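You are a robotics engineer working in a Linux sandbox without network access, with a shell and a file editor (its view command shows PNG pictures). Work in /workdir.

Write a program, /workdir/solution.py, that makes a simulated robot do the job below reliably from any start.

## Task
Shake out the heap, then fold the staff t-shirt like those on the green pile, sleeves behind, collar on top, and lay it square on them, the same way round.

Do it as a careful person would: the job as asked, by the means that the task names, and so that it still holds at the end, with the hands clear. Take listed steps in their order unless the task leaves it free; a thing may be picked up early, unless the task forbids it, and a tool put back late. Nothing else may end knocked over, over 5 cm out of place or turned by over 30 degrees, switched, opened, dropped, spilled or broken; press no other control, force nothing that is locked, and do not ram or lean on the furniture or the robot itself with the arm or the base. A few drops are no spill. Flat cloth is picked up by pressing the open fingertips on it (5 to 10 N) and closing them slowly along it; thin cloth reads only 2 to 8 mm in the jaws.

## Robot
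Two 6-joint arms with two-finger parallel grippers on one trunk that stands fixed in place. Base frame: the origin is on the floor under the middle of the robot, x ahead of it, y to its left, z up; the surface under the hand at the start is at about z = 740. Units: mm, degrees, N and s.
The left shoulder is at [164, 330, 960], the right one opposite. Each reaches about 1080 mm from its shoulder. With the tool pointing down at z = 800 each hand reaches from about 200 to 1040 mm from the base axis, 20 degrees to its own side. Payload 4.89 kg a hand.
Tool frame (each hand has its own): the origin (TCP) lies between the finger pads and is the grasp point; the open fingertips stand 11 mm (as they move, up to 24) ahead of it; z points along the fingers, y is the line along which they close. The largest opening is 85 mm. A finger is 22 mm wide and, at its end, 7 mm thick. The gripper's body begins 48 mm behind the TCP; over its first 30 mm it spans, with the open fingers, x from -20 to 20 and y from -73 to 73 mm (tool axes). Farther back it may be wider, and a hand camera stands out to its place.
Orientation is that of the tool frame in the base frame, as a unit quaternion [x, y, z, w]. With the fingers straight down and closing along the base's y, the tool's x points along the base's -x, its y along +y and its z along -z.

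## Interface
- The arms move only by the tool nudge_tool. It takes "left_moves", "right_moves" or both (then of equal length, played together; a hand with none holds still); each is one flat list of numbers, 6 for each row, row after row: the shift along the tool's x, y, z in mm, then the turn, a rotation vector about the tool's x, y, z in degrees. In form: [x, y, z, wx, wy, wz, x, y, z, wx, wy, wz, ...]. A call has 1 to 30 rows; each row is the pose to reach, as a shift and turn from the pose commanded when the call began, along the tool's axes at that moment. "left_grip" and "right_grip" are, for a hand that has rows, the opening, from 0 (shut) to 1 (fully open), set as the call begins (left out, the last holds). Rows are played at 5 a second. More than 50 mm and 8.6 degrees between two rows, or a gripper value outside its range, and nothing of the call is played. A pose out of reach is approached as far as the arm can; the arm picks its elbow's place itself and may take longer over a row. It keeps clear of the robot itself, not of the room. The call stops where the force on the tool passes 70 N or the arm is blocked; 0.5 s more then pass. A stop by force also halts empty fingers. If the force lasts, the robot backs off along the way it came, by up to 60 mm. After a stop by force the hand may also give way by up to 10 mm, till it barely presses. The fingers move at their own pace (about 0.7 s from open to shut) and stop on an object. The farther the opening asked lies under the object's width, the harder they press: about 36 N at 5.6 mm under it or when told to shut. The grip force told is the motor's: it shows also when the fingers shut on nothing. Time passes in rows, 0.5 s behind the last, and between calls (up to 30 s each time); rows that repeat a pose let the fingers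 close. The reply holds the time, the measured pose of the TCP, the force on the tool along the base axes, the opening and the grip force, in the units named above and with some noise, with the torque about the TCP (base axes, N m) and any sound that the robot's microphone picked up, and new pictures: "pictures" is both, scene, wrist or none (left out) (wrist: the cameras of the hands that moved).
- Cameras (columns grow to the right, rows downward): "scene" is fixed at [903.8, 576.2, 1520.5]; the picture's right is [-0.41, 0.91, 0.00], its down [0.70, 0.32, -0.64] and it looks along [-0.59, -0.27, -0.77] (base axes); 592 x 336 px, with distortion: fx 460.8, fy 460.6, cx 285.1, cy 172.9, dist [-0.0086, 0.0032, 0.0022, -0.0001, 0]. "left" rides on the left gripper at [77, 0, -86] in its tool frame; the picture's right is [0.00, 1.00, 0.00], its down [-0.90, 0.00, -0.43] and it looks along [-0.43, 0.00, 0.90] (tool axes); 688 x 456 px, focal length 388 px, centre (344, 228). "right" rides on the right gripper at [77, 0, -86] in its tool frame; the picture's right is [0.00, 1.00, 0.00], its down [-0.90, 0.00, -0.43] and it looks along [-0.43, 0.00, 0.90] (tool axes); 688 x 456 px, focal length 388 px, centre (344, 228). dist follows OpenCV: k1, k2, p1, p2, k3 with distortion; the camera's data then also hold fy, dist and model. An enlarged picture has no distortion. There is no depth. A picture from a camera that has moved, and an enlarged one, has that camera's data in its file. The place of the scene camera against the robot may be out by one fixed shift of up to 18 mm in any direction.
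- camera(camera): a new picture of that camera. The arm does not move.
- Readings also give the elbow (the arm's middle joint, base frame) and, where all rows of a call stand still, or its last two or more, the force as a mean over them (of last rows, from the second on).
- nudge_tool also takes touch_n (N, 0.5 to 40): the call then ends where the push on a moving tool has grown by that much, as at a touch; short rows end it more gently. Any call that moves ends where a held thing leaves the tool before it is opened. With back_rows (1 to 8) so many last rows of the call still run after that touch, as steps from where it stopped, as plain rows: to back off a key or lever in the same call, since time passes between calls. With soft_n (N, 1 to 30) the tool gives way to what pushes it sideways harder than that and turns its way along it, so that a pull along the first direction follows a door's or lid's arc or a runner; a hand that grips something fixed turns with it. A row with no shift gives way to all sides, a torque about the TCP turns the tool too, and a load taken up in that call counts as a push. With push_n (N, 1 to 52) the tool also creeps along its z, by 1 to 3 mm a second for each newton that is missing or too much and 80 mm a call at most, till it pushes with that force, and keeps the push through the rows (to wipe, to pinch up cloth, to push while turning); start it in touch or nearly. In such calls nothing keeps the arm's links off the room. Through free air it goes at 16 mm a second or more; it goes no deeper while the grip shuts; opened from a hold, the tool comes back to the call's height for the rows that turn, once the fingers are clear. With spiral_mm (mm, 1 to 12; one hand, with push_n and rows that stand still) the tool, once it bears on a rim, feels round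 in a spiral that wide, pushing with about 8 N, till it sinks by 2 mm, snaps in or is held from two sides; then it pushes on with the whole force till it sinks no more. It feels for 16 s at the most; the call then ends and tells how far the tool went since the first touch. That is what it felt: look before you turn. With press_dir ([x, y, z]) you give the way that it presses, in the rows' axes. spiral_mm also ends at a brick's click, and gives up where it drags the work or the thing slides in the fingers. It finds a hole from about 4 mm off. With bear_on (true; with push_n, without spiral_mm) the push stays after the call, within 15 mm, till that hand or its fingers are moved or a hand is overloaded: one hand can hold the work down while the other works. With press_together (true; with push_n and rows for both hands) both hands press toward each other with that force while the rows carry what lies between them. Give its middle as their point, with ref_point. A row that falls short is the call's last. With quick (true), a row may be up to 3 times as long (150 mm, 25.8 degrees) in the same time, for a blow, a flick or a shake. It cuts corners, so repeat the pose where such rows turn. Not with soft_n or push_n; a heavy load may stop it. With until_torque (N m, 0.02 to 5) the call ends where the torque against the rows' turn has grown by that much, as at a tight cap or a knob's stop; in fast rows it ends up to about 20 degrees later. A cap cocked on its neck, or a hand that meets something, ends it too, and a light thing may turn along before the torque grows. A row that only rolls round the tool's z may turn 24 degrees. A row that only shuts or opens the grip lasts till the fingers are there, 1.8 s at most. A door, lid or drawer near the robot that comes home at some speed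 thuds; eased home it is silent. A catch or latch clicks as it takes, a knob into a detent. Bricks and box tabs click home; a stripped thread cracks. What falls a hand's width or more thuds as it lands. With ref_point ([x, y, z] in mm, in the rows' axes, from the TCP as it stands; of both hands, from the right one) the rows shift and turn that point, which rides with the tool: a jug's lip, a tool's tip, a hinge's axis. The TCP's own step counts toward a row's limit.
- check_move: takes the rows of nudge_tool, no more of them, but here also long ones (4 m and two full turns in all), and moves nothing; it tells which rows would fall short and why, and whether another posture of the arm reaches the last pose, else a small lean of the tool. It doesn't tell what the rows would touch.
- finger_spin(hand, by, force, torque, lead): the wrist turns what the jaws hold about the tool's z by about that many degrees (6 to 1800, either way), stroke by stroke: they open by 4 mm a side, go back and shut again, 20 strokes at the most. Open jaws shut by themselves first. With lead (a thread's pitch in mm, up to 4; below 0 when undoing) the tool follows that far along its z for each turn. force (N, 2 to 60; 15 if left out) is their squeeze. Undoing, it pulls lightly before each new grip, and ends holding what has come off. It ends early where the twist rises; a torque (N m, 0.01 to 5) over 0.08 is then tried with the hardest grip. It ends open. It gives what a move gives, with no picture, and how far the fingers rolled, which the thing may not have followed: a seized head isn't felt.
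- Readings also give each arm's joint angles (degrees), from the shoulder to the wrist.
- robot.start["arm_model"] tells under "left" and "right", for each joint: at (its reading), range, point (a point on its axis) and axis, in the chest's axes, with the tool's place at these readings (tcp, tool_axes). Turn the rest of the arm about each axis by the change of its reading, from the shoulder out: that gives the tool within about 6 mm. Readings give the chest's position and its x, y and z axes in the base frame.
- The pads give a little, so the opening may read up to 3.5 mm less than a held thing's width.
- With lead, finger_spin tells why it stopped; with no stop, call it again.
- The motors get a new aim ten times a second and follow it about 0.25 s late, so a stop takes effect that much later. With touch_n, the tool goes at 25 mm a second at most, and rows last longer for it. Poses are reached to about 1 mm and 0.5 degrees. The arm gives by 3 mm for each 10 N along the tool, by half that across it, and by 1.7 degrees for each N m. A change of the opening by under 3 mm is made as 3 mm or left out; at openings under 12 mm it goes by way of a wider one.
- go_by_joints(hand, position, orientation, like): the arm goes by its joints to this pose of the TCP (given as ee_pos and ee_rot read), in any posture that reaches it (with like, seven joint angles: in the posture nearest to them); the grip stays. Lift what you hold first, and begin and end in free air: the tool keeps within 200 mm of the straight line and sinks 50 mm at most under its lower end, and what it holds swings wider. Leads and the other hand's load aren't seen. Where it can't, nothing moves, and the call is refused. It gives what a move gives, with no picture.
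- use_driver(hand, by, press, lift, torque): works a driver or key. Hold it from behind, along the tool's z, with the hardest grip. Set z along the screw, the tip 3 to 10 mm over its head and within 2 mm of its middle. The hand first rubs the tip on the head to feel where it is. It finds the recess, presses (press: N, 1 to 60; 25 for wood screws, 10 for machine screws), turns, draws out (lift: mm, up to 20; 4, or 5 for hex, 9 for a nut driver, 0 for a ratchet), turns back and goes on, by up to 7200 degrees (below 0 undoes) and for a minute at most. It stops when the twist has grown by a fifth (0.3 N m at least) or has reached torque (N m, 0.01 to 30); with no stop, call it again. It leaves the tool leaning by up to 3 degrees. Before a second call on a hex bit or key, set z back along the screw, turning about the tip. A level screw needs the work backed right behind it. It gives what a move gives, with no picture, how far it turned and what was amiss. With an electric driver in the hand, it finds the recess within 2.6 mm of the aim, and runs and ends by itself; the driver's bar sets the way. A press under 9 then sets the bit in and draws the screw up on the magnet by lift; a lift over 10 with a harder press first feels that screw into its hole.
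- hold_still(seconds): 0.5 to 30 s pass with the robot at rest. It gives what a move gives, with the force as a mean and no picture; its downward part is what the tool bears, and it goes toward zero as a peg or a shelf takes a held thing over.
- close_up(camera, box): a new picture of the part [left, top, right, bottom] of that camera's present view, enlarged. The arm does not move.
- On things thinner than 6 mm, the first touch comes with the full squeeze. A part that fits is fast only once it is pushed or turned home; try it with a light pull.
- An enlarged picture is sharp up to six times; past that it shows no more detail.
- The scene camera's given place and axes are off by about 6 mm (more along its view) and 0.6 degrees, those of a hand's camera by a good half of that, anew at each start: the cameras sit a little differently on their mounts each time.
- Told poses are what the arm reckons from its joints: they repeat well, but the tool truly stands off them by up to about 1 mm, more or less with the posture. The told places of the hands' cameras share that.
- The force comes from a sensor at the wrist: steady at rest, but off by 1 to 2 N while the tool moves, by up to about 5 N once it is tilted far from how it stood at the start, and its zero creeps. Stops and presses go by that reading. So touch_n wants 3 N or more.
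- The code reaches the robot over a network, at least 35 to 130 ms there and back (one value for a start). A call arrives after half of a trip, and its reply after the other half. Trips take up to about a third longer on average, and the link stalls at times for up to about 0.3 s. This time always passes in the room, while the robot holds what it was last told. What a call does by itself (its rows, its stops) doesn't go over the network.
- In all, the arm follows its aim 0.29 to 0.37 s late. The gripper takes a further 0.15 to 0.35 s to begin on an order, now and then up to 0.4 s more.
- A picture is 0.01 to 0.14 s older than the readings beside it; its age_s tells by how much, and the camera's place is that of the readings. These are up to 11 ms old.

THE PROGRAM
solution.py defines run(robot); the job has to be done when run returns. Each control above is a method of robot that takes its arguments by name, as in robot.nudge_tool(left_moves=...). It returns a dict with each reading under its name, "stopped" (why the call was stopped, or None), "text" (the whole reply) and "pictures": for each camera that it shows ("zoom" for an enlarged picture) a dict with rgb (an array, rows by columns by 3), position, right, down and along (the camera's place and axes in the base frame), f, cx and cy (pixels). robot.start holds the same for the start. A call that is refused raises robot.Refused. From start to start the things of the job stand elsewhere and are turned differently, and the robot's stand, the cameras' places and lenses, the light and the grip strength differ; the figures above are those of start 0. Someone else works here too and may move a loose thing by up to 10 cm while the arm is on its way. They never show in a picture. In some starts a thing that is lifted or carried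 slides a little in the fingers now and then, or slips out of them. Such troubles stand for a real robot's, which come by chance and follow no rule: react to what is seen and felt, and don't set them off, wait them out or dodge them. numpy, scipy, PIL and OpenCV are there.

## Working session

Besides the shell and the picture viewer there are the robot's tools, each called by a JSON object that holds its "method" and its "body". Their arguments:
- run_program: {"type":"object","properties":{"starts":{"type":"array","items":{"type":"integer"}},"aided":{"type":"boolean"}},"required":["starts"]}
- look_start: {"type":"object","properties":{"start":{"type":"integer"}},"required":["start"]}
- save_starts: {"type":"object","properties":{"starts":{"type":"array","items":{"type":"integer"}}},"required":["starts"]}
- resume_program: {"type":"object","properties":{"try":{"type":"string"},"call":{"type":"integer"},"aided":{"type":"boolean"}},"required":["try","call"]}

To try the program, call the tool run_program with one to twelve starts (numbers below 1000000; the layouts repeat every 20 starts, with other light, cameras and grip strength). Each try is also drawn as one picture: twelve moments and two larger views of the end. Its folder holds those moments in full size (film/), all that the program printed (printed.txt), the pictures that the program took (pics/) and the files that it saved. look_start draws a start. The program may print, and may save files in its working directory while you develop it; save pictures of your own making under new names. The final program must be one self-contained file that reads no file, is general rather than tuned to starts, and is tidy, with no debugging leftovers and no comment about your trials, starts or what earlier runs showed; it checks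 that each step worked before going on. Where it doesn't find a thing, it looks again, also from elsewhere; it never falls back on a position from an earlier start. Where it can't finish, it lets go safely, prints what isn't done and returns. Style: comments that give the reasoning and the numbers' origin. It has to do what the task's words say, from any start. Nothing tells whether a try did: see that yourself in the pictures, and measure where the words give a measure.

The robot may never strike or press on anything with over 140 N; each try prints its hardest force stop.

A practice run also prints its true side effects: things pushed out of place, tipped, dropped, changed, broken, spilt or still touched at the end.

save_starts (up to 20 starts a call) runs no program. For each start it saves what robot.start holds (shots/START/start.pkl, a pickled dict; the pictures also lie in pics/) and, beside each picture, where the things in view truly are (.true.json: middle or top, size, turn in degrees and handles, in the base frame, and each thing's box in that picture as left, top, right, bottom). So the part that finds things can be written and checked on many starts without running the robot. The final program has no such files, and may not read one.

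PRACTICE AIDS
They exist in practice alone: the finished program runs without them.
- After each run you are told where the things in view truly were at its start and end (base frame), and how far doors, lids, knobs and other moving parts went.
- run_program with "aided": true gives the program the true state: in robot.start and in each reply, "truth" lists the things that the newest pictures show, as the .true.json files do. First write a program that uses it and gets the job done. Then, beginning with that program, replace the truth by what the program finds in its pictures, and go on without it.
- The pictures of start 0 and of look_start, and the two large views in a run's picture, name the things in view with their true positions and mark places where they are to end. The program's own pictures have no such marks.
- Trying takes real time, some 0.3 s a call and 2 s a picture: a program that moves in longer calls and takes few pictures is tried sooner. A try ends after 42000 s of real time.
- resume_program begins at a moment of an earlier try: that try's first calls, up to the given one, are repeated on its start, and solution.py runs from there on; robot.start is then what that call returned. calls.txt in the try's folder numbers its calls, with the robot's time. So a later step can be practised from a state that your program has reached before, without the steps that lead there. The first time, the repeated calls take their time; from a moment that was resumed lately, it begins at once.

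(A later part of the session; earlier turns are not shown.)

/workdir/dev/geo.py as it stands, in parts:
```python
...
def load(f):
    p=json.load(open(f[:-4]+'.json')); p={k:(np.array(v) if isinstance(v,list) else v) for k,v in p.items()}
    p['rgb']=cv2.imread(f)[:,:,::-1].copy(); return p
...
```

```bash
cd /workdir; cat solution.py; cat runs/006_start0/log.txt; cat dev/geo.py dev/mont.py
```

```text
import sys, os
sys.path.insert(0,'/workdir/dev')
from core import *
class Job:
    def __init__(s,robot):
        s.a=Arms(robot); s.a.out=open('log.txt','w'); s.yaw={h:0. for h in HANDS}; s.k=0
        s.seed=int(os.getcwd().split('start')[-1])
    def say(s,*x): print(*x,file=s.a.out,flush=True)
    def truth(s,n=3):
        for e in s.a.log[::-1][:n]:
            for t in e[3] or []:
                if 'staff' in t['name']:
                    s.say('   truth',{k:t[k] for k in ('own_corners','neck','lies_open','top_z')}); return t
    def draw(s,m,tag,marks=()):
        t=s.truth(); marks=list(marks)
        if t: marks+=[(q,'HHSSN'[k]+str(k)) for k,q in enumerate(t['own_corners']+[t['neck']])]
        s.k+=1; cv2.imwrite(f'v{s.k:02d}_{tag}.png',show(m,marks)); s.a.save(); return t
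    def leg(s,speed=600.,rows=1,**ps):
        return dict(speed=speed,rows=rows,**{h:(np.array(p,float),leaned(h,p,s.yaw[h])) for h,p in ps.items()})
    def shirt(s,m,extra=None):
        g=m.green&~s.pilemask
        if extra is not None: g&=extra
        return blobs(g)[0]
    def look(s,cy,tag):
        a=s.a; x=s.x0+90; s.yaw={h:0. for h in HANDS}
        a.move(dict(left=(np.array([x,cy+200,1330.]),down(0,-10)),right=(np.array([x-40,min(cy-330,60),1300.]),down(0,-4,14))),grip={h:85 for h in HANDS},tag='look')
        pics=[a.picture(h,tag) for h in HANDS]
        a.move(dict(left=(np.array([x+60,cy-20,1330.]),down(0,-10)),right=s.park),tag='look')
        pics.append(a.picture('left',tag))
        return Map(pics),pics
    def pinch(s,targets,w=40.,then=()):
        a=s.a; over={}; low={}; on={}
        for h,(xy,closing) in targets.items():
            yaw,pitch=pinch_pose(h,xy,closing); s.yaw[h]=yaw; R=down(yaw,pitch)
            q=at(xy,TABLE+0.5+11*abs(np.sin(np.radians(pitch))))-R.apply(UP)*tip_ahead(w)
            over[h]=(q+[0,0,170],leaned(h,q+[0,0,170],yaw) if abs(pitch)>0 or extension(h,q+[0,0,170],R)>800 else R); low[h]=(q+[0,0,40],R); on[h]=(q,R)
            s.say('   pinch',h,np.round(xy),round(yaw),pitch)
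        a.move(over,dict(low,speed=400),grip={h:w for h in targets},tag='over')
        a.move(dict({h:(q+[0,0,12],R) for h,(q,R) in on.items()},speed=150),dict(on,speed=40),tag='on')
        up=lambda d:{h:(a.aim[h][0]+[0,0,d],R) for h,(q,R) in on.items()}
        v=s.seed%3
        if v==0: a.move(dict(up(2),rows=6),dict(up(50),speed=120),grip={h:0 for h in targets},tag='close0')
        elif v==1: a.move(dict(up(0),rows=1),dict(up(2),rows=1),dict(up(50),speed=120),grip={h:0 for h in targets},tag='close1')
        else: a.move(dict(up(3),rows=2),dict(up(0),rows=2),dict(up(3),rows=2),dict(up(50),speed=120),grip={h:0 for h in targets},tag='close2')
        return all(a.width(h)>1 for h in targets)
    def release(s,hands,w=45):
        a=s.a; up=lambda d:{h:at(a.aim[h][0],a.aim[h][0][2]+d) for h in hands}
        a.move(s.leg(rows=4,**up(4)),s.leg(250,**up(100)),grip={h:w for h in hands},tag='release')
    def lay(s,d,right_end,left_x,depth):
        """both hands hold, d apart: hang in the gap, drag over the edge"""
        a=s.a; x0=s.x0; xh=x0-45; yr=right_end[1]
        dx=left_x-right_end[0]; left_end=[left_x,yr+np.sqrt(d*d-dx*dx)]
        z=TABLE+depth
        a.move(s.leg(right=[xh+120,yr+50,z-60],left=[xh+120,yr+d-50,z-60]),s.leg(400,right=[xh,yr,z],left=[xh,yr+d,z]),s.leg(rows=2),tag='hang')
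        for c in ('left','right','scene'): a.picture(c,'hang')
        s.truth()
        z=TABLE+60
        a.move(s.leg(450,right=[xh,yr,TABLE+200],left=[xh,yr+d,TABLE+200]),s.leg(300,right=[x0+100,yr,z+30],left=[x0+100,yr+d,z+30]),
               s.leg(300,right=at(right_end,z),left=at(left_end,z)),s.leg(150,right=at(right_end,TABLE+32),left=at(left_end,TABLE+32)),tag='drag')
    def run(s):
        a=s.a; s.park=(np.array([430.,-200,1250]),down())
        a.move(dict(left=(np.array([470.,500,1380]),down(0,-10)),right=(np.array([480.,-80,1350]),down(0,-6))),tag='survey')
        pics=[a.picture(h,'survey') for h in HANDS]
        s.x0=x0=near_edge(pics)
        T=[t for t in a.robot.start['truth'] if 'folded' in t['name']][0]['centre']
        X,Y=np.meshgrid(GX,GY,indexing='ij'); s.yp=yp=T[1]+150
        s.pilemask=(Y<yp+15)
        s.say('x0',x0,'yp',yp)
        if s.seed%20==1:
            for h,p,R in [('right',[480,-200,1250],down(-50,45)),('right',[480,-250,1250],down(-95,25)),('right',[480,-300,1250],down(0,-50)),('right',[480,-200,1250],down(0,0)),('left',[480,650,1250],down(70,45)),('left',[480,650,1250],down(110,25)),('left',[450,600,1250],down(0,-50))]:
                a.move({h:(np.array(p,float),R),'speed':250},tag='room'); a.picture(h,'room')
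        cy=points(s.shirt(Map(pics))).mean(0)[1]
        for attempt in range(3):
            m,pics=s.look(cy,'heap'); b=s.shirt(m,footprint(pics))
            cs=[(c[2]+2.0*roughness(m,b,c[0]),)+c for c in corners(b,most=0.45) if c[0][0]>x0+12]
            cs.sort(key=lambda c:c[0]); s.draw(m,'heap',[(c[1],f'{c[0]:.2f}/{c[3]:.2f}') for c in cs])
            _,tip,inward,_=cs[0]
            if not s.pinch({'left':(tip+20*inward,bearing(inward)+90)}): s.release(['left']); continue
            top=np.array([x0+90,yp+130,1620.]); end=np.array([x0+400,yp+850,830.])
            legs=[s.leg(left=[x0+160,yp+300,1150]),s.leg(left=top)]
            if s.seed%2: legs+=[s.leg(740,left=top-[0,0,120],rows=1),s.leg(rows=1),s.leg(740,left=top),s.leg(rows=1)]*2
            a.move(*legs,s.leg(rows=2),tag='lift')
            for c in ('left','scene'): a.picture(c,'lift')
            s.truth()
            a.move(dict(s.leg(450,left=end),right=(np.array([x0+60,yp+50,1200.]),down(0,-5,14))) if False else s.leg(450,left=end),dict(right=(np.array([x0+60,yp+50,1200.]),down(0,-5,14))),tag='streak')
            m=Map([a.picture('right','tail')]); b=s.shirt(m); L=outline(b)
            dist=np.linalg.norm(L-end[:2],axis=1); tip=L[np.argmax(dist)]; P=points(b); inward=unit(P[np.linalg.norm(P-tip,axis=1)<45].mean(0)-tip)
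            xy=tip+20*inward; d=norm(at(xy,TABLE)-end)
            s.draw(m,'tail',[(xy,round(d))]); s.say('   streak',d)
            if d>700 and s.pinch({'right':(xy,bearing(inward)+90)}): break
            a.move(s.leg(left=end-[0,0,50]),tag='lower'); s.release(['left']); cy=(end[1]+tip[1])/2
        else: return
        s.lay(d,[x0+420,yp+70],x0+580,520); s.release(HANDS)
        m,pics=s.look(yp+450,'diag'); t=s.draw(m,'diag'); b=s.shirt(m); P=points(b)
        oc=np.array(t['own_corners']); ks=2+int(np.argmin(oc[2:,0])); kh=3-ks
        def inset(q):
            near=P[np.linalg.norm(P-q[:2],axis=1)<60]
            if len(near)==0: near=P[np.argsort(np.linalg.norm(P-q[:2],axis=1))[:300]]
            v=unit(near.mean(0)-q[:2]); xy=q[:2]+22*v; xy[0]=max(xy[0],x0+22); return xy,bearing(v)+90
        S,Hm=inset(oc[ks]),inset(oc[kh]); d=norm(S[0]-Hm[0])+10
        s.say('   side',ks,kh,d)
        s.pinch({'left':S,'right':Hm} if S[0][1]>Hm[0][1] else {'left':Hm,'right':S})
        sleeve_left=S[0][1]>Hm[0][1]
        if sleeve_left: s.lay(d,[x0+450,yp+60],x0+585,680)
        else: s.lay(d,[x0+490,yp+130],x0+360,680)
        s.release(HANDS)
        m,pics=s.look(yp+400,'flat'); t=s.draw(m,'flat'); b=s.shirt(m); P=points(b)
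        print('lies open',t['lies_open'])
        oc=np.array(t['own_corners']); S,Hm=inset(oc[ks]),inset(oc[kh])
        if t['lies_open']<0.6 or not sleeve_left: return
        s.pinch({'left':S,'right':Hm},w=30)
        legs=[]
        for u in (0.25,0.5,0.75,1.):
            c=(1-np.cos(np.pi*u))/2; hgt=np.sin(np.pi*u)
            legs.append(s.leg(250,left=at(S[0]-[380*c,0],TABLE+32+140*hgt),right=at(Hm[0]-[120*c,0],TABLE+32+35*hgt)))
        a.move(*legs,tag='fold'); s.release(HANDS,30)
        m,pics=s.look(yp+400,'fold'); t=s.draw(m,'fold')
def run(robot):
    j=Job(robot)
    try: j.run()
    finally: j.a.save()
[1 survey] t=1.5 real=5 l:[470, 500, 1380] F[-0.4, -0.5, 0.1] w85.3 r:[480, -80, 1350] F[-0.3, 0.3, -0.9] w85.3
x0 369.5047619047619 yp 56.0
[4 look] t=3.0 real=13 l:[460, 544, 1330] F[-0.5, 0.0, 0.0] w85.3 r:[420, 14, 1300] F[-0.1, -0.2, -1.0] w85.3
[7 look] t=5.0 real=23 l:[519, 323, 1330] F[-0.1, -0.3, 0.0] w85.3 r:[430, -198, 1250] F[-0.2, 0.4, -1.0] w85.3
   truth {'own_corners': [[513.0, 354.0, 744.0], [618.0, 381.0, 742.0], [527.0, 237.0, 752.0], [538.0, 422.0, 741.0]], 'neck': [716.0, 331.0, 745.0], 'lies_open': 0.12, 'top_z': 884.0}
   pinch left [545. 241.] 69 0
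[9 over] t=7.5 real=33 l:[544, 241, 803] F[0.8, -0.2, -0.3] w40.3 r:[430, -198, 1250] F[-0.3, 0.5, -0.3] w85.3
[10 on] t=8.8 real=96 l:[546, 240, 766] F[0.3, -0.2, 8.2] w40.9 r:[430, -198, 1250] F[-1.0, 1.0, -0.2] w85.3
[11 close0] t=15.8 real=492 l:[544, 240, 813] F[0.2, -0.2, -0.6] w2.3 r:[430, -198, 1250] F[-0.6, 1.0, 0.2] w85.3
[12 lift] t=18.5 real=605 l:[459, 186, 1620] F[1.7, 1.0, -2.8] w2.3 r:[430, -198, 1250] F[-0.4, 0.9, 0.1] w85.3
   truth {'own_corners': [[449.0, 219.0, 832.0], [544.0, 194.0, 1064.0], [472.0, 171.0, 1600.0], [485.0, 130.0, 913.0]], 'neck': [409.0, 234.0, 1250.0], 'lies_open': 0.07, 'top_z': 1613.0}
[15 streak] t=23.4 real=811 l:[770, 906, 830] F[0.4, -0.1, -0.7] w2.3 r:[430, 106, 1200] F[-0.5, 1.2, -0.3] w85.3
   truth {'own_corners': [[400.0, 298.0, 742.0], [632.0, 444.0, 756.0], [765.0, 895.0, 806.0], [646.0, 271.0, 761.0]], 'neck': [587.0, 609.0, 764.0], 'lies_open': 0.36, 'top_z': 822.0}
   streak 702.1481388419044
   pinch right [405. 313.] 70 0
[17 over] t=26.2 real=937 l:[770, 906, 830] F[0.5, -0.2, -0.9] w2.3 r:[405, 313, 803] F[0.5, 1.3, -0.4] w40.3
[18 on] t=27.5 real=992 l:[770, 906, 830] F[0.5, -0.1, -1.0] w2.3 r:[405, 313, 766] F[0.1, 0.4, 6.6] w40.9
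[19 close0] t=30.4 real=1131 l:[770, 906, 830] F[0.4, -0.2, -0.8] w2.3 r:[404, 313, 813] F[-0.1, 1.3, -0.9] w3.5
[20 hang] t=32.8 real=1239 l:[325, 828, 1260] F[0.3, -0.1, -0.7] w2.3 r:[325, 126, 1260] F[-0.7, 2.0, -1.1] w3.5
   truth {'own_corners': [[315.0, 103.0, 1237.0], [393.0, 407.0, 917.0], [321.0, 817.0, 1236.0], [349.0, 343.0, 754.0]], 'neck': [361.0, 690.0, 897.0], 'lies_open': 0.17, 'top_z': 1259.0}
[24 drag] t=37.4 real=1457 l:[950, 808, 772] F[0.4, -0.5, 1.3] w2.3 r:[789, 126, 771] F[-0.7, 0.8, 0.2] w3.5
[25 release] t=39.2 real=1530 l:[949, 809, 871] F[1.0, 0.5, -0.9] w45.2 r:[790, 126, 872] F[-0.5, 0.3, -0.5] w44.7
[26 look] t=41.5 real=1555 l:[460, 706, 1330] F[-0.1, 0.3, -0.5] w85.3 r:[420, 60, 1299] F[-0.3, 0.9, -0.2] w84.7
[29 look] t=43.9 real=1563 l:[521, 488, 1329] F[-0.1, -0.6, -0.5] w85.3 r:[430, -200, 1250] F[-0.5, 1.3, -0.1] w84.7
   truth {'own_corners': [[779.0, 101.0, 754.0], [555.0, 476.0, 742.0], [942.0, 806.0, 745.0], [395.0, 444.0, 751.0]], 'neck': [599.0, 757.0, 742.0], 'lies_open': 0.63, 'top_z': 775.0}
   side 3 0 501.19436139385107
   pinch left [417. 446.] 4 0
   pinch right [786. 122.] 71 2
[31 over] t=47.3 real=1574 l:[417, 446, 802] F[0.4, -0.2, 0.0] w40.3 r:[786, 121, 802] F[0.0, 0.0, 0.3] w40.0
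[32 on] t=49.3 real=1645 l:[416, 446, 765] F[0.6, 0.2, 6.9] w40.0 r:[786, 121, 764] F[-0.9, 0.5, 4.0] w40.0
[33 close0] t=56.4 real=2011 l:[416, 446, 812] F[0.5, 0.2, -0.7] w4.1 r:[786, 121, 812] F[-0.2, 0.7, -0.4] w4.1
[34 hang] t=59.0 real=2131 l:[325, 618, 1419] F[0.6, -0.8, -1.0] w4.1 r:[325, 116, 1420] F[-1.3, 0.1, -0.7] w4.1
   truth {'own_corners': [[321.0, 95.0, 1414.0], [334.0, 78.0, 988.0], [309.0, 454.0, 750.0], [306.0, 617.0, 1416.0]], 'neck': [323.0, 676.0, 1042.0], 'lies_open': 0.11, 'top_z': 1420.0}
[38 drag] t=64.1 real=2331 l:[954, 599, 772] F[-0.5, -0.4, 1.9] w4.1 r:[819, 116, 772] F[-0.2, 1.2, 0.8] w4.1
[39 release] t=66.8 real=2405 l:[954, 599, 870] F[0.0, 0.3, -0.2] w44.7 r:[819, 116, 872] F[-0.4, 0.5, -0.4] w44.7
[40 look] t=69.6 real=2412 l:[462, 657, 1330] F[-0.2, -0.3, 0.6] w84.7 r:[422, 61, 1299] F[-0.4, -0.2, -0.2] w84.7
[43 look] t=71.0 real=2417 l:[522, 436, 1329] F[0.1, -0.5, 0.3] w84.7 r:[432, -199, 1249] F[-0.9, 1.1, 0.0] w84.7
   truth {'own_corners': [[819.0, 91.0, 752.0], [436.0, 155.0, 757.0], [365.0, 620.0, 677.0], [940.0, 599.0, 778.0]], 'neck': [657.0, 750.0, 742.0], 'lies_open': 0.88, 'top_z': 778.0}
   pinch left [919. 592.] 19 0
   pinch right [818. 113.] 91 10
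[45 over] t=74.4 real=2428 l:[919, 592, 803] F[0.4, -0.4, 0.0] w29.6 r:[819, 109, 805] F[0.2, 0.5, -0.8] w29.9
[46 on] t=75.6 real=2458 l:[919, 592, 767] F[-1.4, -0.5, 6.6] w29.9 r:[819, 109, 767] F[-1.0, 0.8, 4.6] w29.9
[47 close0] t=82.7 real=2694 l:[919, 592, 812] F[0.0, 0.2, -0.8] w2.9 r:[819, 109, 814] F[-0.2, 0.4, -0.5] w4.1
[48 fold] t=86.2 real=2772 l:[539, 592, 772] F[1.1, -0.5, 1.3] w2.3 r:[698, 113, 772] F[-0.1, 1.5, 0.9] w4.1
[49 release] t=88.0 real=2814 l:[538, 593, 871] F[0.2, 0.5, -1.1] w30.4 r:[698, 113, 870] F[-0.2, 0.2, -0.7] w29.9
[50 look] t=90.6 real=2828 l:[460, 657, 1330] F[-0.1, -0.3, 0.2] w85.3 r:[419, 60, 1299] F[0.2, 0.9, -0.7] w85.3
[53 look] t=92.1 real=2832 l:[520, 437, 1329] F[-0.2, -0.1, 0.2] w85.3 r:[430, -200, 1250] F[-0.8, 1.1, -0.1] w85.3
   truth {'own_corners': [[695.0, 93.0, 749.0], [436.0, 155.0, 757.0], [368.0, 625.0, 674.0], [546.0, 595.0, 782.0]], 'neck': [656.0, 747.0, 742.0], 'lies_open': 0.61, 'top_z': 786.0}
import numpy as np, cv2, json
def load(f):
    p=json.load(open(f[:-4]+'.json')); p={k:(np.array(v) if isinstance(v,list) else v) for k,v in p.items()}
    p['rgb']=cv2.imread(f)[:,:,::-1].copy(); return p
def ray(p,u,v):
    u=np.asarray(u,float)[...,None]; v=np.asarray(v,float)[...,None]
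    return p['along']+p['right']*(u-p['cx'])/p['f']+p['down']*(v-p['cy'])/p.get('fy',p['f'])
def onz(p,u,v,z=740):
    r=ray(p,u,v); return p['position']+r*((z-p['position'][2])/r[...,2])[...,None]
def proj(p,P):
    d=np.asarray(P,float)-p['position']; z=d@p['along']
    return np.stack([p['cx']+p['f']*(d@p['right'])/z,p['cy']+p.get('fy',p['f'])*(d@p['down'])/z],-1)
def top(p,x0=250,x1=1200,y0=-500,y1=1400,z=740,res=2.):
    # picture: up = +x, left = +y
    xs=np.arange(x1,x0,-res); ys=np.arange(y1,y0,-res)
    X,Y=np.meshgrid(xs,ys,indexing='ij'); P=np.stack([X,Y,np.full_like(X,z)],-1)
    uv=proj(p,P).astype(np.float32); uv[((P-p['position'])@p['along'])<1]=-10
    return cv2.remap(p['rgb'],uv[...,0],uv[...,1],cv2.INTER_LINEAR)
def grid(im,x0=250,x1=1200,y0=-500,y1=1400,res=2.,st=100):
    im=im.copy()
    for x in range(-(-x0//st)*st,x1,st):
        r=int((x1-x)/res); cv2.line(im,(0,r),(8,r),(255,255,0)); cv2.putText(im,str(x),(10,r+4),0,0.35,(255,255,0))
        for y in range(-(-y0//st)*st,y1,st): cv2.circle(im,(int((y1-y)/res),r),1,(255,255,0),-1)
    for y in range(-(-y0//st)*st,y1,st):
        c=int((y1-y)/res); cv2.line(im,(c,0),(c,8),(255,255,0)); cv2.putText(im,str(y),(c-10,20),0,0.35,(255,255,0))
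    return im
import cv2, numpy as np, sys
def montage(ims, cols, w=None, labels=None):
    out=[]
    if w is None: w=ims[0].shape[1]
    h=max(int(round(i.shape[0]*w/i.shape[1])) for i in ims)
    for k,i in enumerate(ims):
        if i.ndim==2: i=cv2.cvtColor(i,cv2.COLOR_GRAY2BGR)
        r=cv2.resize(i,(w,int(round(i.shape[0]*w/i.shape[1]))),interpolation=cv2.INTER_AREA)
        c=np.zeros((h,w,3),np.uint8); c[:r.shape[0]]=r
        if labels: cv2.putText(c,str(labels[k]),(3,14),0,0.5,(0,255,255),1,cv2.LINE_AA)
        out.append(c)
    while len(out)%cols: out.append(np.zeros_like(out[0]))
    return np.vstack([np.hstack(out[i:i+cols]) for i in range(0,len(out),cols)])
if __name__=='__main__':
    o,cols,w=sys.argv[1],int(sys.argv[2]),int(sys.argv[3])
    fs=sys.argv[4:]
    cv2.imwrite(o,montage([cv2.imread(f) for f in fs],cols,w,[f[-28:] for f in fs]))
```

```bash
cd /workdir; ls runs/006_start0 runs/006_start0/film runs/006_start0/pics; cat runs/006_start0/calls.txt | cut -c1-150 | head -70; python dev/mont.py /tmp/a.png 2 800 runs/006_start0/v0[2-5]*.png; cat shots/0/pics/000_right.true.json
```

```text
runs/006_start0:
calls.txt
film
film.png
log.pkl
log.txt
pics
printed.txt
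solution.py
v01_heap.png
v02_tail.png
v03_diag.png
v04_flat.png
v05_fold.png

runs/006_start0/film:
00_0s.png
01_5s.png
02_19s.png
03_26s.png
04_33s.png
05_39s.png
06_47s.png
07_59s.png
08_67s.png
09_74s.png
10_88s.png
11_92s.png

runs/006_start0/pics:
000_left.json
000_left.png
000_right.json
000_right.png
000_scene.json
000_scene.png
002_left.json
002_left.png
003_right.json
003_right.png
005_left.json
005_left.png
006_right.json
006_right.png
009_left.json
009_left.png
015_left.json
015_left.png
016_scene.json
016_scene.png
018_right.json
018_right.png
025_left.json
025_left.png
026_right.json
026_right.png
027_scene.json
027_scene.png
032_left.json
032_left.png
033_right.json
033_right.png
035_left.json
035_left.png
042_left.json
042_left.png
043_right.json
043_right.png
044_scene.json
044_scene.png
049_left.json
049_left.png
050_right.json
050_right.png
052_left.json
052_left.png
062_left.json
062_left.png
063_right.json
063_right.png
065_left.json
065_left.png
1 1.5 s nudge_tool
2 1.6 s camera
3 1.6 s camera
4 3.0 s nudge_tool
5 3.0 s camera
6 3.1 s camera
7 5.0 s nudge_tool
8 5.0 s camera
9 7.5 s nudge_tool
10 8.8 s nudge_tool
11 15.8 s nudge_tool
12 18.5 s nudge_tool
13 18.5 s camera
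14 18.6 s camera
15 23.4 s nudge_tool
16 23.4 s camera
17 26.2 s nudge_tool
18 27.5 s nudge_tool
19 30.4 s nudge_tool
20 32.8 s nudge_tool
21 32.9 s camera
22 32.9 s camera
23 33.0 s camera
24 37.4 s nudge_tool
25 39.2 s nudge_tool
26 41.5 s nudge_tool
27 41.5 s camera
28 41.6 s camera
29 43.9 s nudge_tool
30 44.0 s camera
31 47.3 s nudge_tool
32 49.3 s nudge_tool
33 56.4 s nudge_tool
34 59.0 s nudge_tool
35 59.1 s camera
36 59.1 s camera
37 59.2 s camera
38 64.1 s nudge_tool
39 66.8 s nudge_tool
40 69.6 s nudge_tool
41 69.6 s camera
42 69.7 s camera
43 71.0 s nudge_tool
44 71.0 s camera
45 74.4 s nudge_tool
46 75.6 s nudge_tool
47 82.7 s nudge_tool
48 86.2 s nudge_tool
49 88.0 s nudge_tool
50 90.6 s nudge_tool
51 90.6 s camera
52 90.7 s camera
53 92.1 s nudge_tool
54 92.1 s camera
{"time_s": 0.0, "things": [{"name": "green staff t-shirt", "centre": [607.0, 362.0, 784.0], "corners": [[716.0, 291.0, 750.0], [670.0, 438.0, 801.0], [516.0, 433.0, 743.0], [541.0, 217.0, 747.0]], "top_z": 884.0, "own_corners": [[513.0, 354.0, 744.0], [618.0, 381.0, 742.0], [527.0, 237.0, 752.0], [538.0, 422.0, 741.0]], "lies_open": 0.12, "neck": [716.0, 331.0, 745.0], "box": [488, 163, 688, 386]}, {"name": "folded green t-shirt", "centre": [585.0, -94.0, 769.0], "size": [286.0, 372.0, 20.0], "yaw": -89.0, "tilt": 0, "foot_top_z": [760.0, 779.0], "box": [0, 46, 330, 360]}, {"name": "folded green t-shirt", "centre": [591.0, -102.0, 749.0], "size": [286.0, 372.0, 20.0], "yaw": -91.0, "tilt": 0, "foot_top_z": [736.0, 762.0], "box": [9, 38, 318, 121]}]}
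```

View /tmp/a.png

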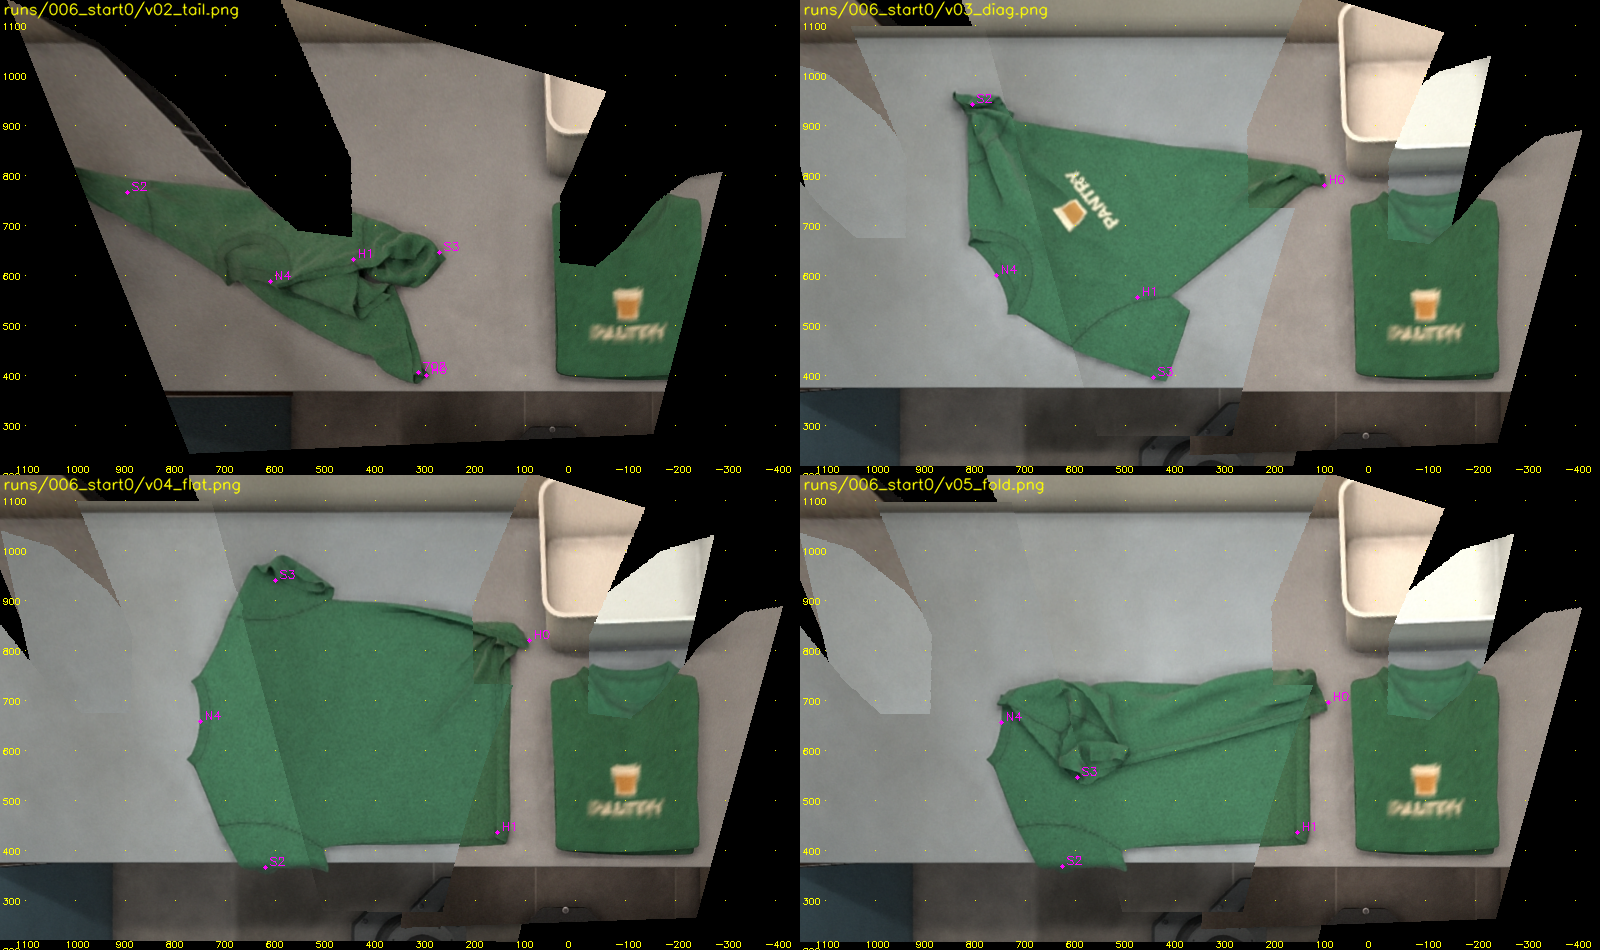

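View /workdir/start0/pics/000_scene.png

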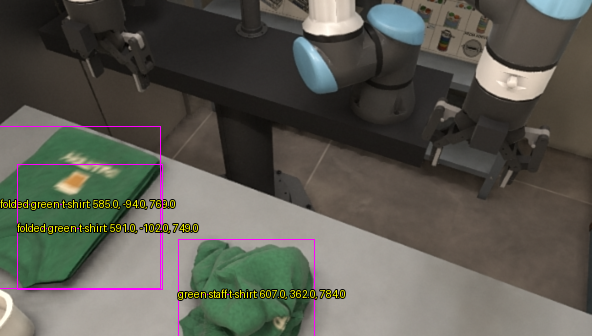

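```bash
cd /workdir; cat > /tmp/t.py <<'E'
import json,glob,numpy as np
for s in range(20):
    th={}
    for f in glob.glob(f'shots/{s}/pics/*.true.json'):
        for t in json.load(open(f))['things']:
            th[(t['name'],round(t['centre'][2]))]=t
    out=[]
    for k,t in sorted(th.items()):
        out.append(f"{k[0][:12]}:{np.round(t['centre']).astype(int).tolist()}"+(f"y{t.get('yaw')}" if 'yaw' in t else ''))
    print(s,*out)
E
python /tmp/t.py; python dev/mont.py /tmp/a.png 3 620 runs/006_start0/pics/{025_left,026_right,042_left,043_right,049_left,050_right}.png
```

```text
0 folded green:[591, -102, 749]y-91.0 folded green:[585, -94, 769]y-89.0 green staff :[607, 362, 784]
1 folded green:[640, -155, 749]y-92.0 folded green:[634, -147, 769]y-89.0 green staff :[674, 317, 784]
2 folded green:[596, -171, 749]y-91.0 folded green:[589, -164, 769]y-89.0 green staff :[607, 362, 784]
3 folded green:[591, -102, 749]y-91.0 folded green:[585, -94, 769]y-89.0 green staff :[607, 362, 784]
4 folded green:[547, -120, 749]y-89.0 folded green:[542, -116, 769]y-87.0 green staff :[557, 362, 784]
5 folded green:[578, -101, 749]y-92.0 folded green:[572, -94, 769]y-89.0 green staff :[624, 317, 784]
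6 folded green:[685, -125, 769]y-90.0 green staff :[707, 362, 784]
7 folded green:[497, -230, 749]y-91.0 folded green:[491, -224, 769]y-88.0 green staff :[524, 217, 784]
8 folded green:[598, -151, 749]y-93.0 folded green:[592, -142, 769]y-90.0 green staff :[624, 267, 784]
9 folded green:[530, -149, 749]y-92.0 folded green:[523, -141, 769]y-89.0 green staff :[574, 267, 784]
10 folded green:[587, -103, 749]y-88.0 folded green:[582, -100, 769]y-85.0 green staff :[624, 317, 784]
11 folded green:[535, -137, 749]y-88.0 folded green:[530, -134, 769]y-85.0 green staff :[557, 312, 784]
12 folded green:[591, -114, 749]y-91.0 folded green:[585, -107, 769]y-88.0 green staff :[607, 362, 784]
13 folded green:[682, -96, 749]y-91.0 folded green:[675, -89, 769]y-89.0 green staff :[707, 362, 784]
14 folded green:[584, 27, 749]y-92.0 folded green:[578, 34, 769]y-89.0 green staff :[607, 362, 784]
15 folded green:[485, -136, 749]y-90.0 folded green:[480, -131, 769]y-87.0 green staff :[524, 317, 784] laundry tub:[820, -120, 790]y-91.0
16 folded green:[597, -119, 749]y-93.0 folded green:[591, -111, 769]y-90.0 green staff :[607, 362, 784]
17 folded green:[584, -108, 749]y-89.0 folded green:[579, -103, 769]y-86.0 green staff :[607, 362, 784]
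18 folded green:[637, -127, 749]y-88.0 folded green:[632, -124, 769]y-85.0 green staff :[674, 317, 784]
19 folded green:[533, -178, 749]y-92.0 folded green:[527, -170, 769]y-89.0 green staff :[557, 312, 784]
```

View /tmp/a.png

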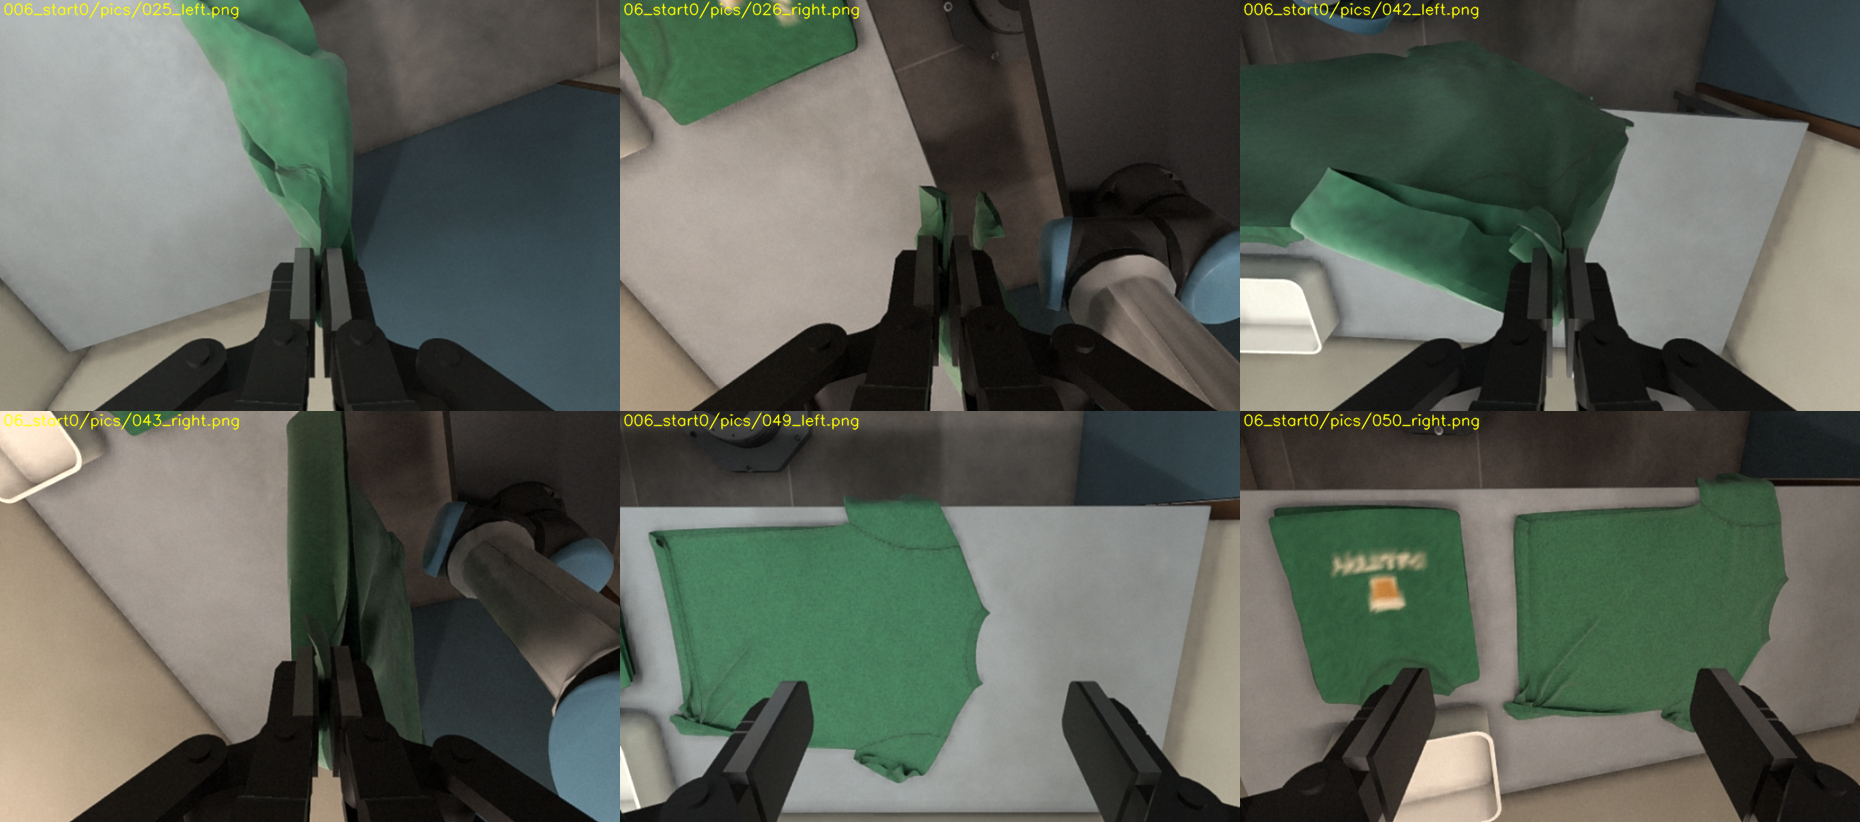

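View /workdir/runs/006_start0/film.png

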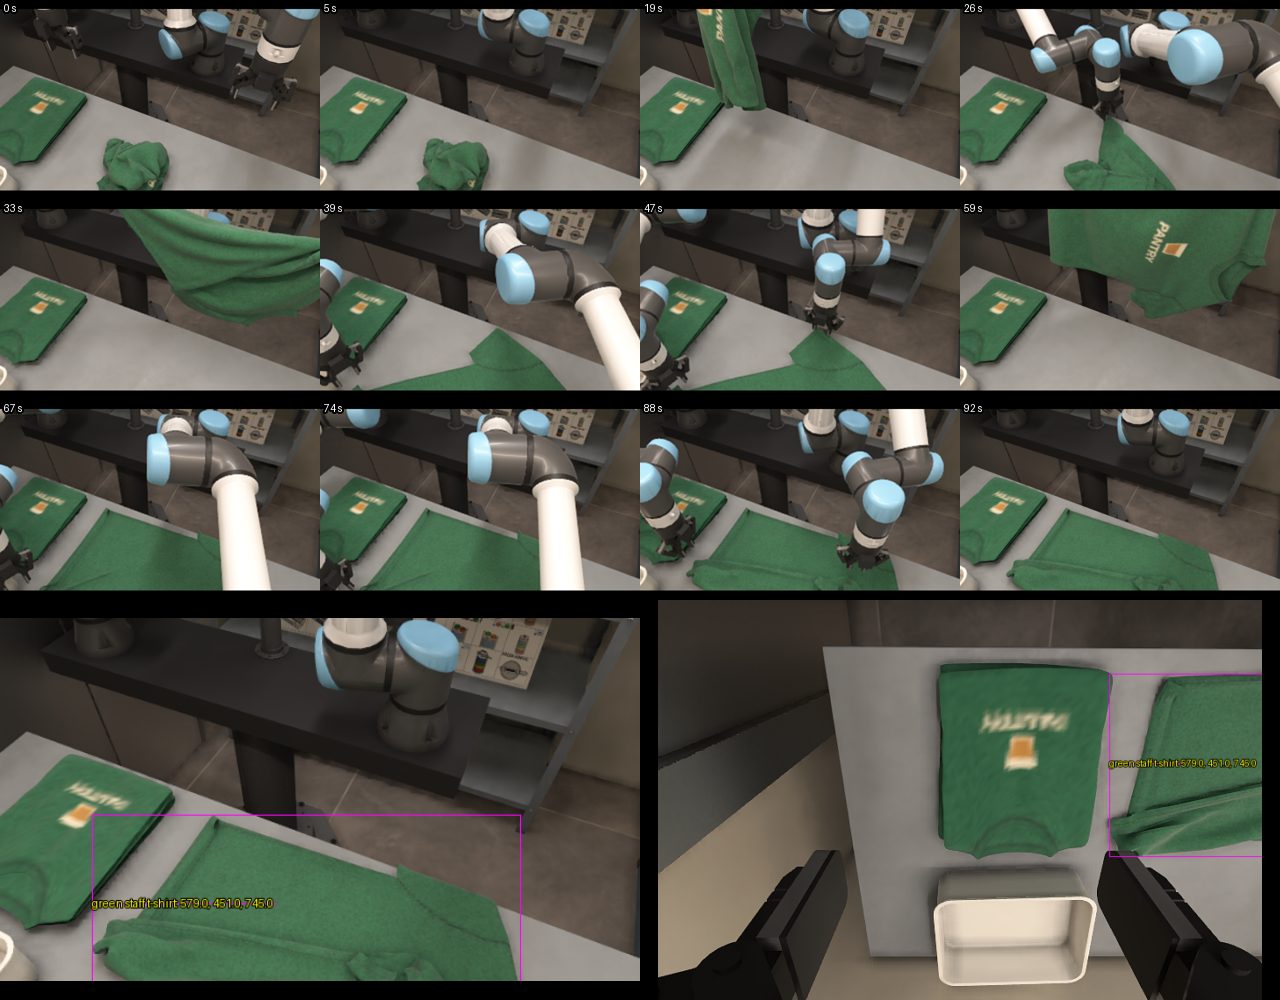

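```bash
cd /workdir; python -c "
import pickle
s=pickle.load(open('shots/0/start.pkl','rb'))
for h in ('left','right'):
    m=s['arm_model'][h]
    print(h, m)
"; grep -i -h "joint" runs/00[345]*/printed.txt | cut -c1-300 | sort | uniq -c | sort -rn | head
```

```text
left {'at': [-49.14, -12.88, 0.0, 117.53, 104.67, 89.95, -49.06], 'range': [[-170.0, 170.0], [-95.0, 112.0], [0.0, 0.0], [2.0, 164.0], [-66.0, 273.0], [-170.0, 170.0], [-175.0, 175.0]], 'point': [[60.0, 420.0, 0.0], [164.4, 329.7, 0.0], [164.4, 329.7, 0.0], [3.3, 343.8, 414.3], [251.4, 630.6, 315.2], [347.5, 547.5, 315.2], [413.0, 623.1, 215.2]], 'axis': [[0.0, 0.0, -1.0], [-0.7563, 0.6542, 0.0], [0.0, 0.0, 0.0], [-0.7563, 0.6542, 0.0], [0.7563, -0.6542, 0.0], [0.6542, 0.7563, 0.0004], [-0.001, 0.0003, 1.0]], 'slides': [False, False, False, False, False, False, False], 'tcp': [413.1, 623.1, 73.1], 'tool_axes': [[-1.0, -0.0015, -0.001], [-0.0015, 1.0, -0.0003], [0.001, -0.0003, -1.0]]}
right {'at': [37.78, 18.67, 0.0, 81.64, 100.34, 90.05, 37.78], 'range': [[-170.0, 170.0], [-95.0, 112.0], [0.0, 0.0], [2.0, 164.0], [-66.0, 273.0], [-170.0, 170.0], [-175.0, 175.0]], 'point': [[60.0, -420.0, 0.0], [-24.5, -310.9, 0.0], [-24.5, -310.9, 0.0], [163.2, -331.1, 402.6], [468.0, -94.8, 332.5], [390.2, 5.6, 332.5], [469.3, 66.8, 232.6]], 'axis': [[0.0, 0.0, 1.0], [-0.6127, 0.7903, 0.0], [0.0, 0.0, 0.0], [-0.6127, 0.7903, 0.0], [0.6127, -0.7903, 0.0], [-0.7903, -0.6127, -0.0006], [0.001, -0.0003, -1.0]], 'slides': [False, False, False, False, False, False, False], 'tcp': [469.5, 66.7, 90.5], 'tool_axes': [[-1.0, -0.0001, -0.001], [-0.0001, 1.0, -0.0003], [0.001, -0.0003, -1.0]]}
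      1 right_joint angles: [35.7, 38.1, 0.0, 3.7, 35.3, 85.3, 35.5]
      1 right_joint angles: [10.7, -1.9, 0.0, 83.4, 81.2, 90.1, 10.6]
      1 right joints allow a turn about the tool's z of: [140.0, -210.0]
      1 right hand out of reach, approached as far as the arm can: row 8 (row 8: joint 3 at its end (1 is at the shoulder); short by 25.0 mm and 1.0 degrees)
      1 left_joint angles: [-8.0, 21.2, 0.0, 112.9, 134.4, 90.1, -7.8]
      1 left_joint angles: [-44.3, 5.6, 0.0, 49.2, 48.4, 96.3, -44.0]
      1 left joints allow a turn about the tool's z of: [160.0, -180.0]
      1 left joints allow a turn about the tool's z of: [130.0, -220.0]
      1     ['right hand out of reach, approached as far as the arm can: row 8 (row 8: joint 3 at its end (1 is at the shoulder); short by 25.0 mm and 1.0 degrees)', "left joints allow a turn about the tool's z of: [130.0, -220.0]", "right joints allow a turn about the tool's z of: [140.0, -210.0]"]
      1     ['right hand out of reach, approached as far as the arm can: row 4 (row 4: joint 3 at its end (1 is at the shoulder); short by 34.0 mm and 1.0 degrees)', "left joints allow a turn about the tool's z of: [130.0, -220.0]", "right joints allow a turn about the tool's z of: [150.0, -190.0]"]
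```

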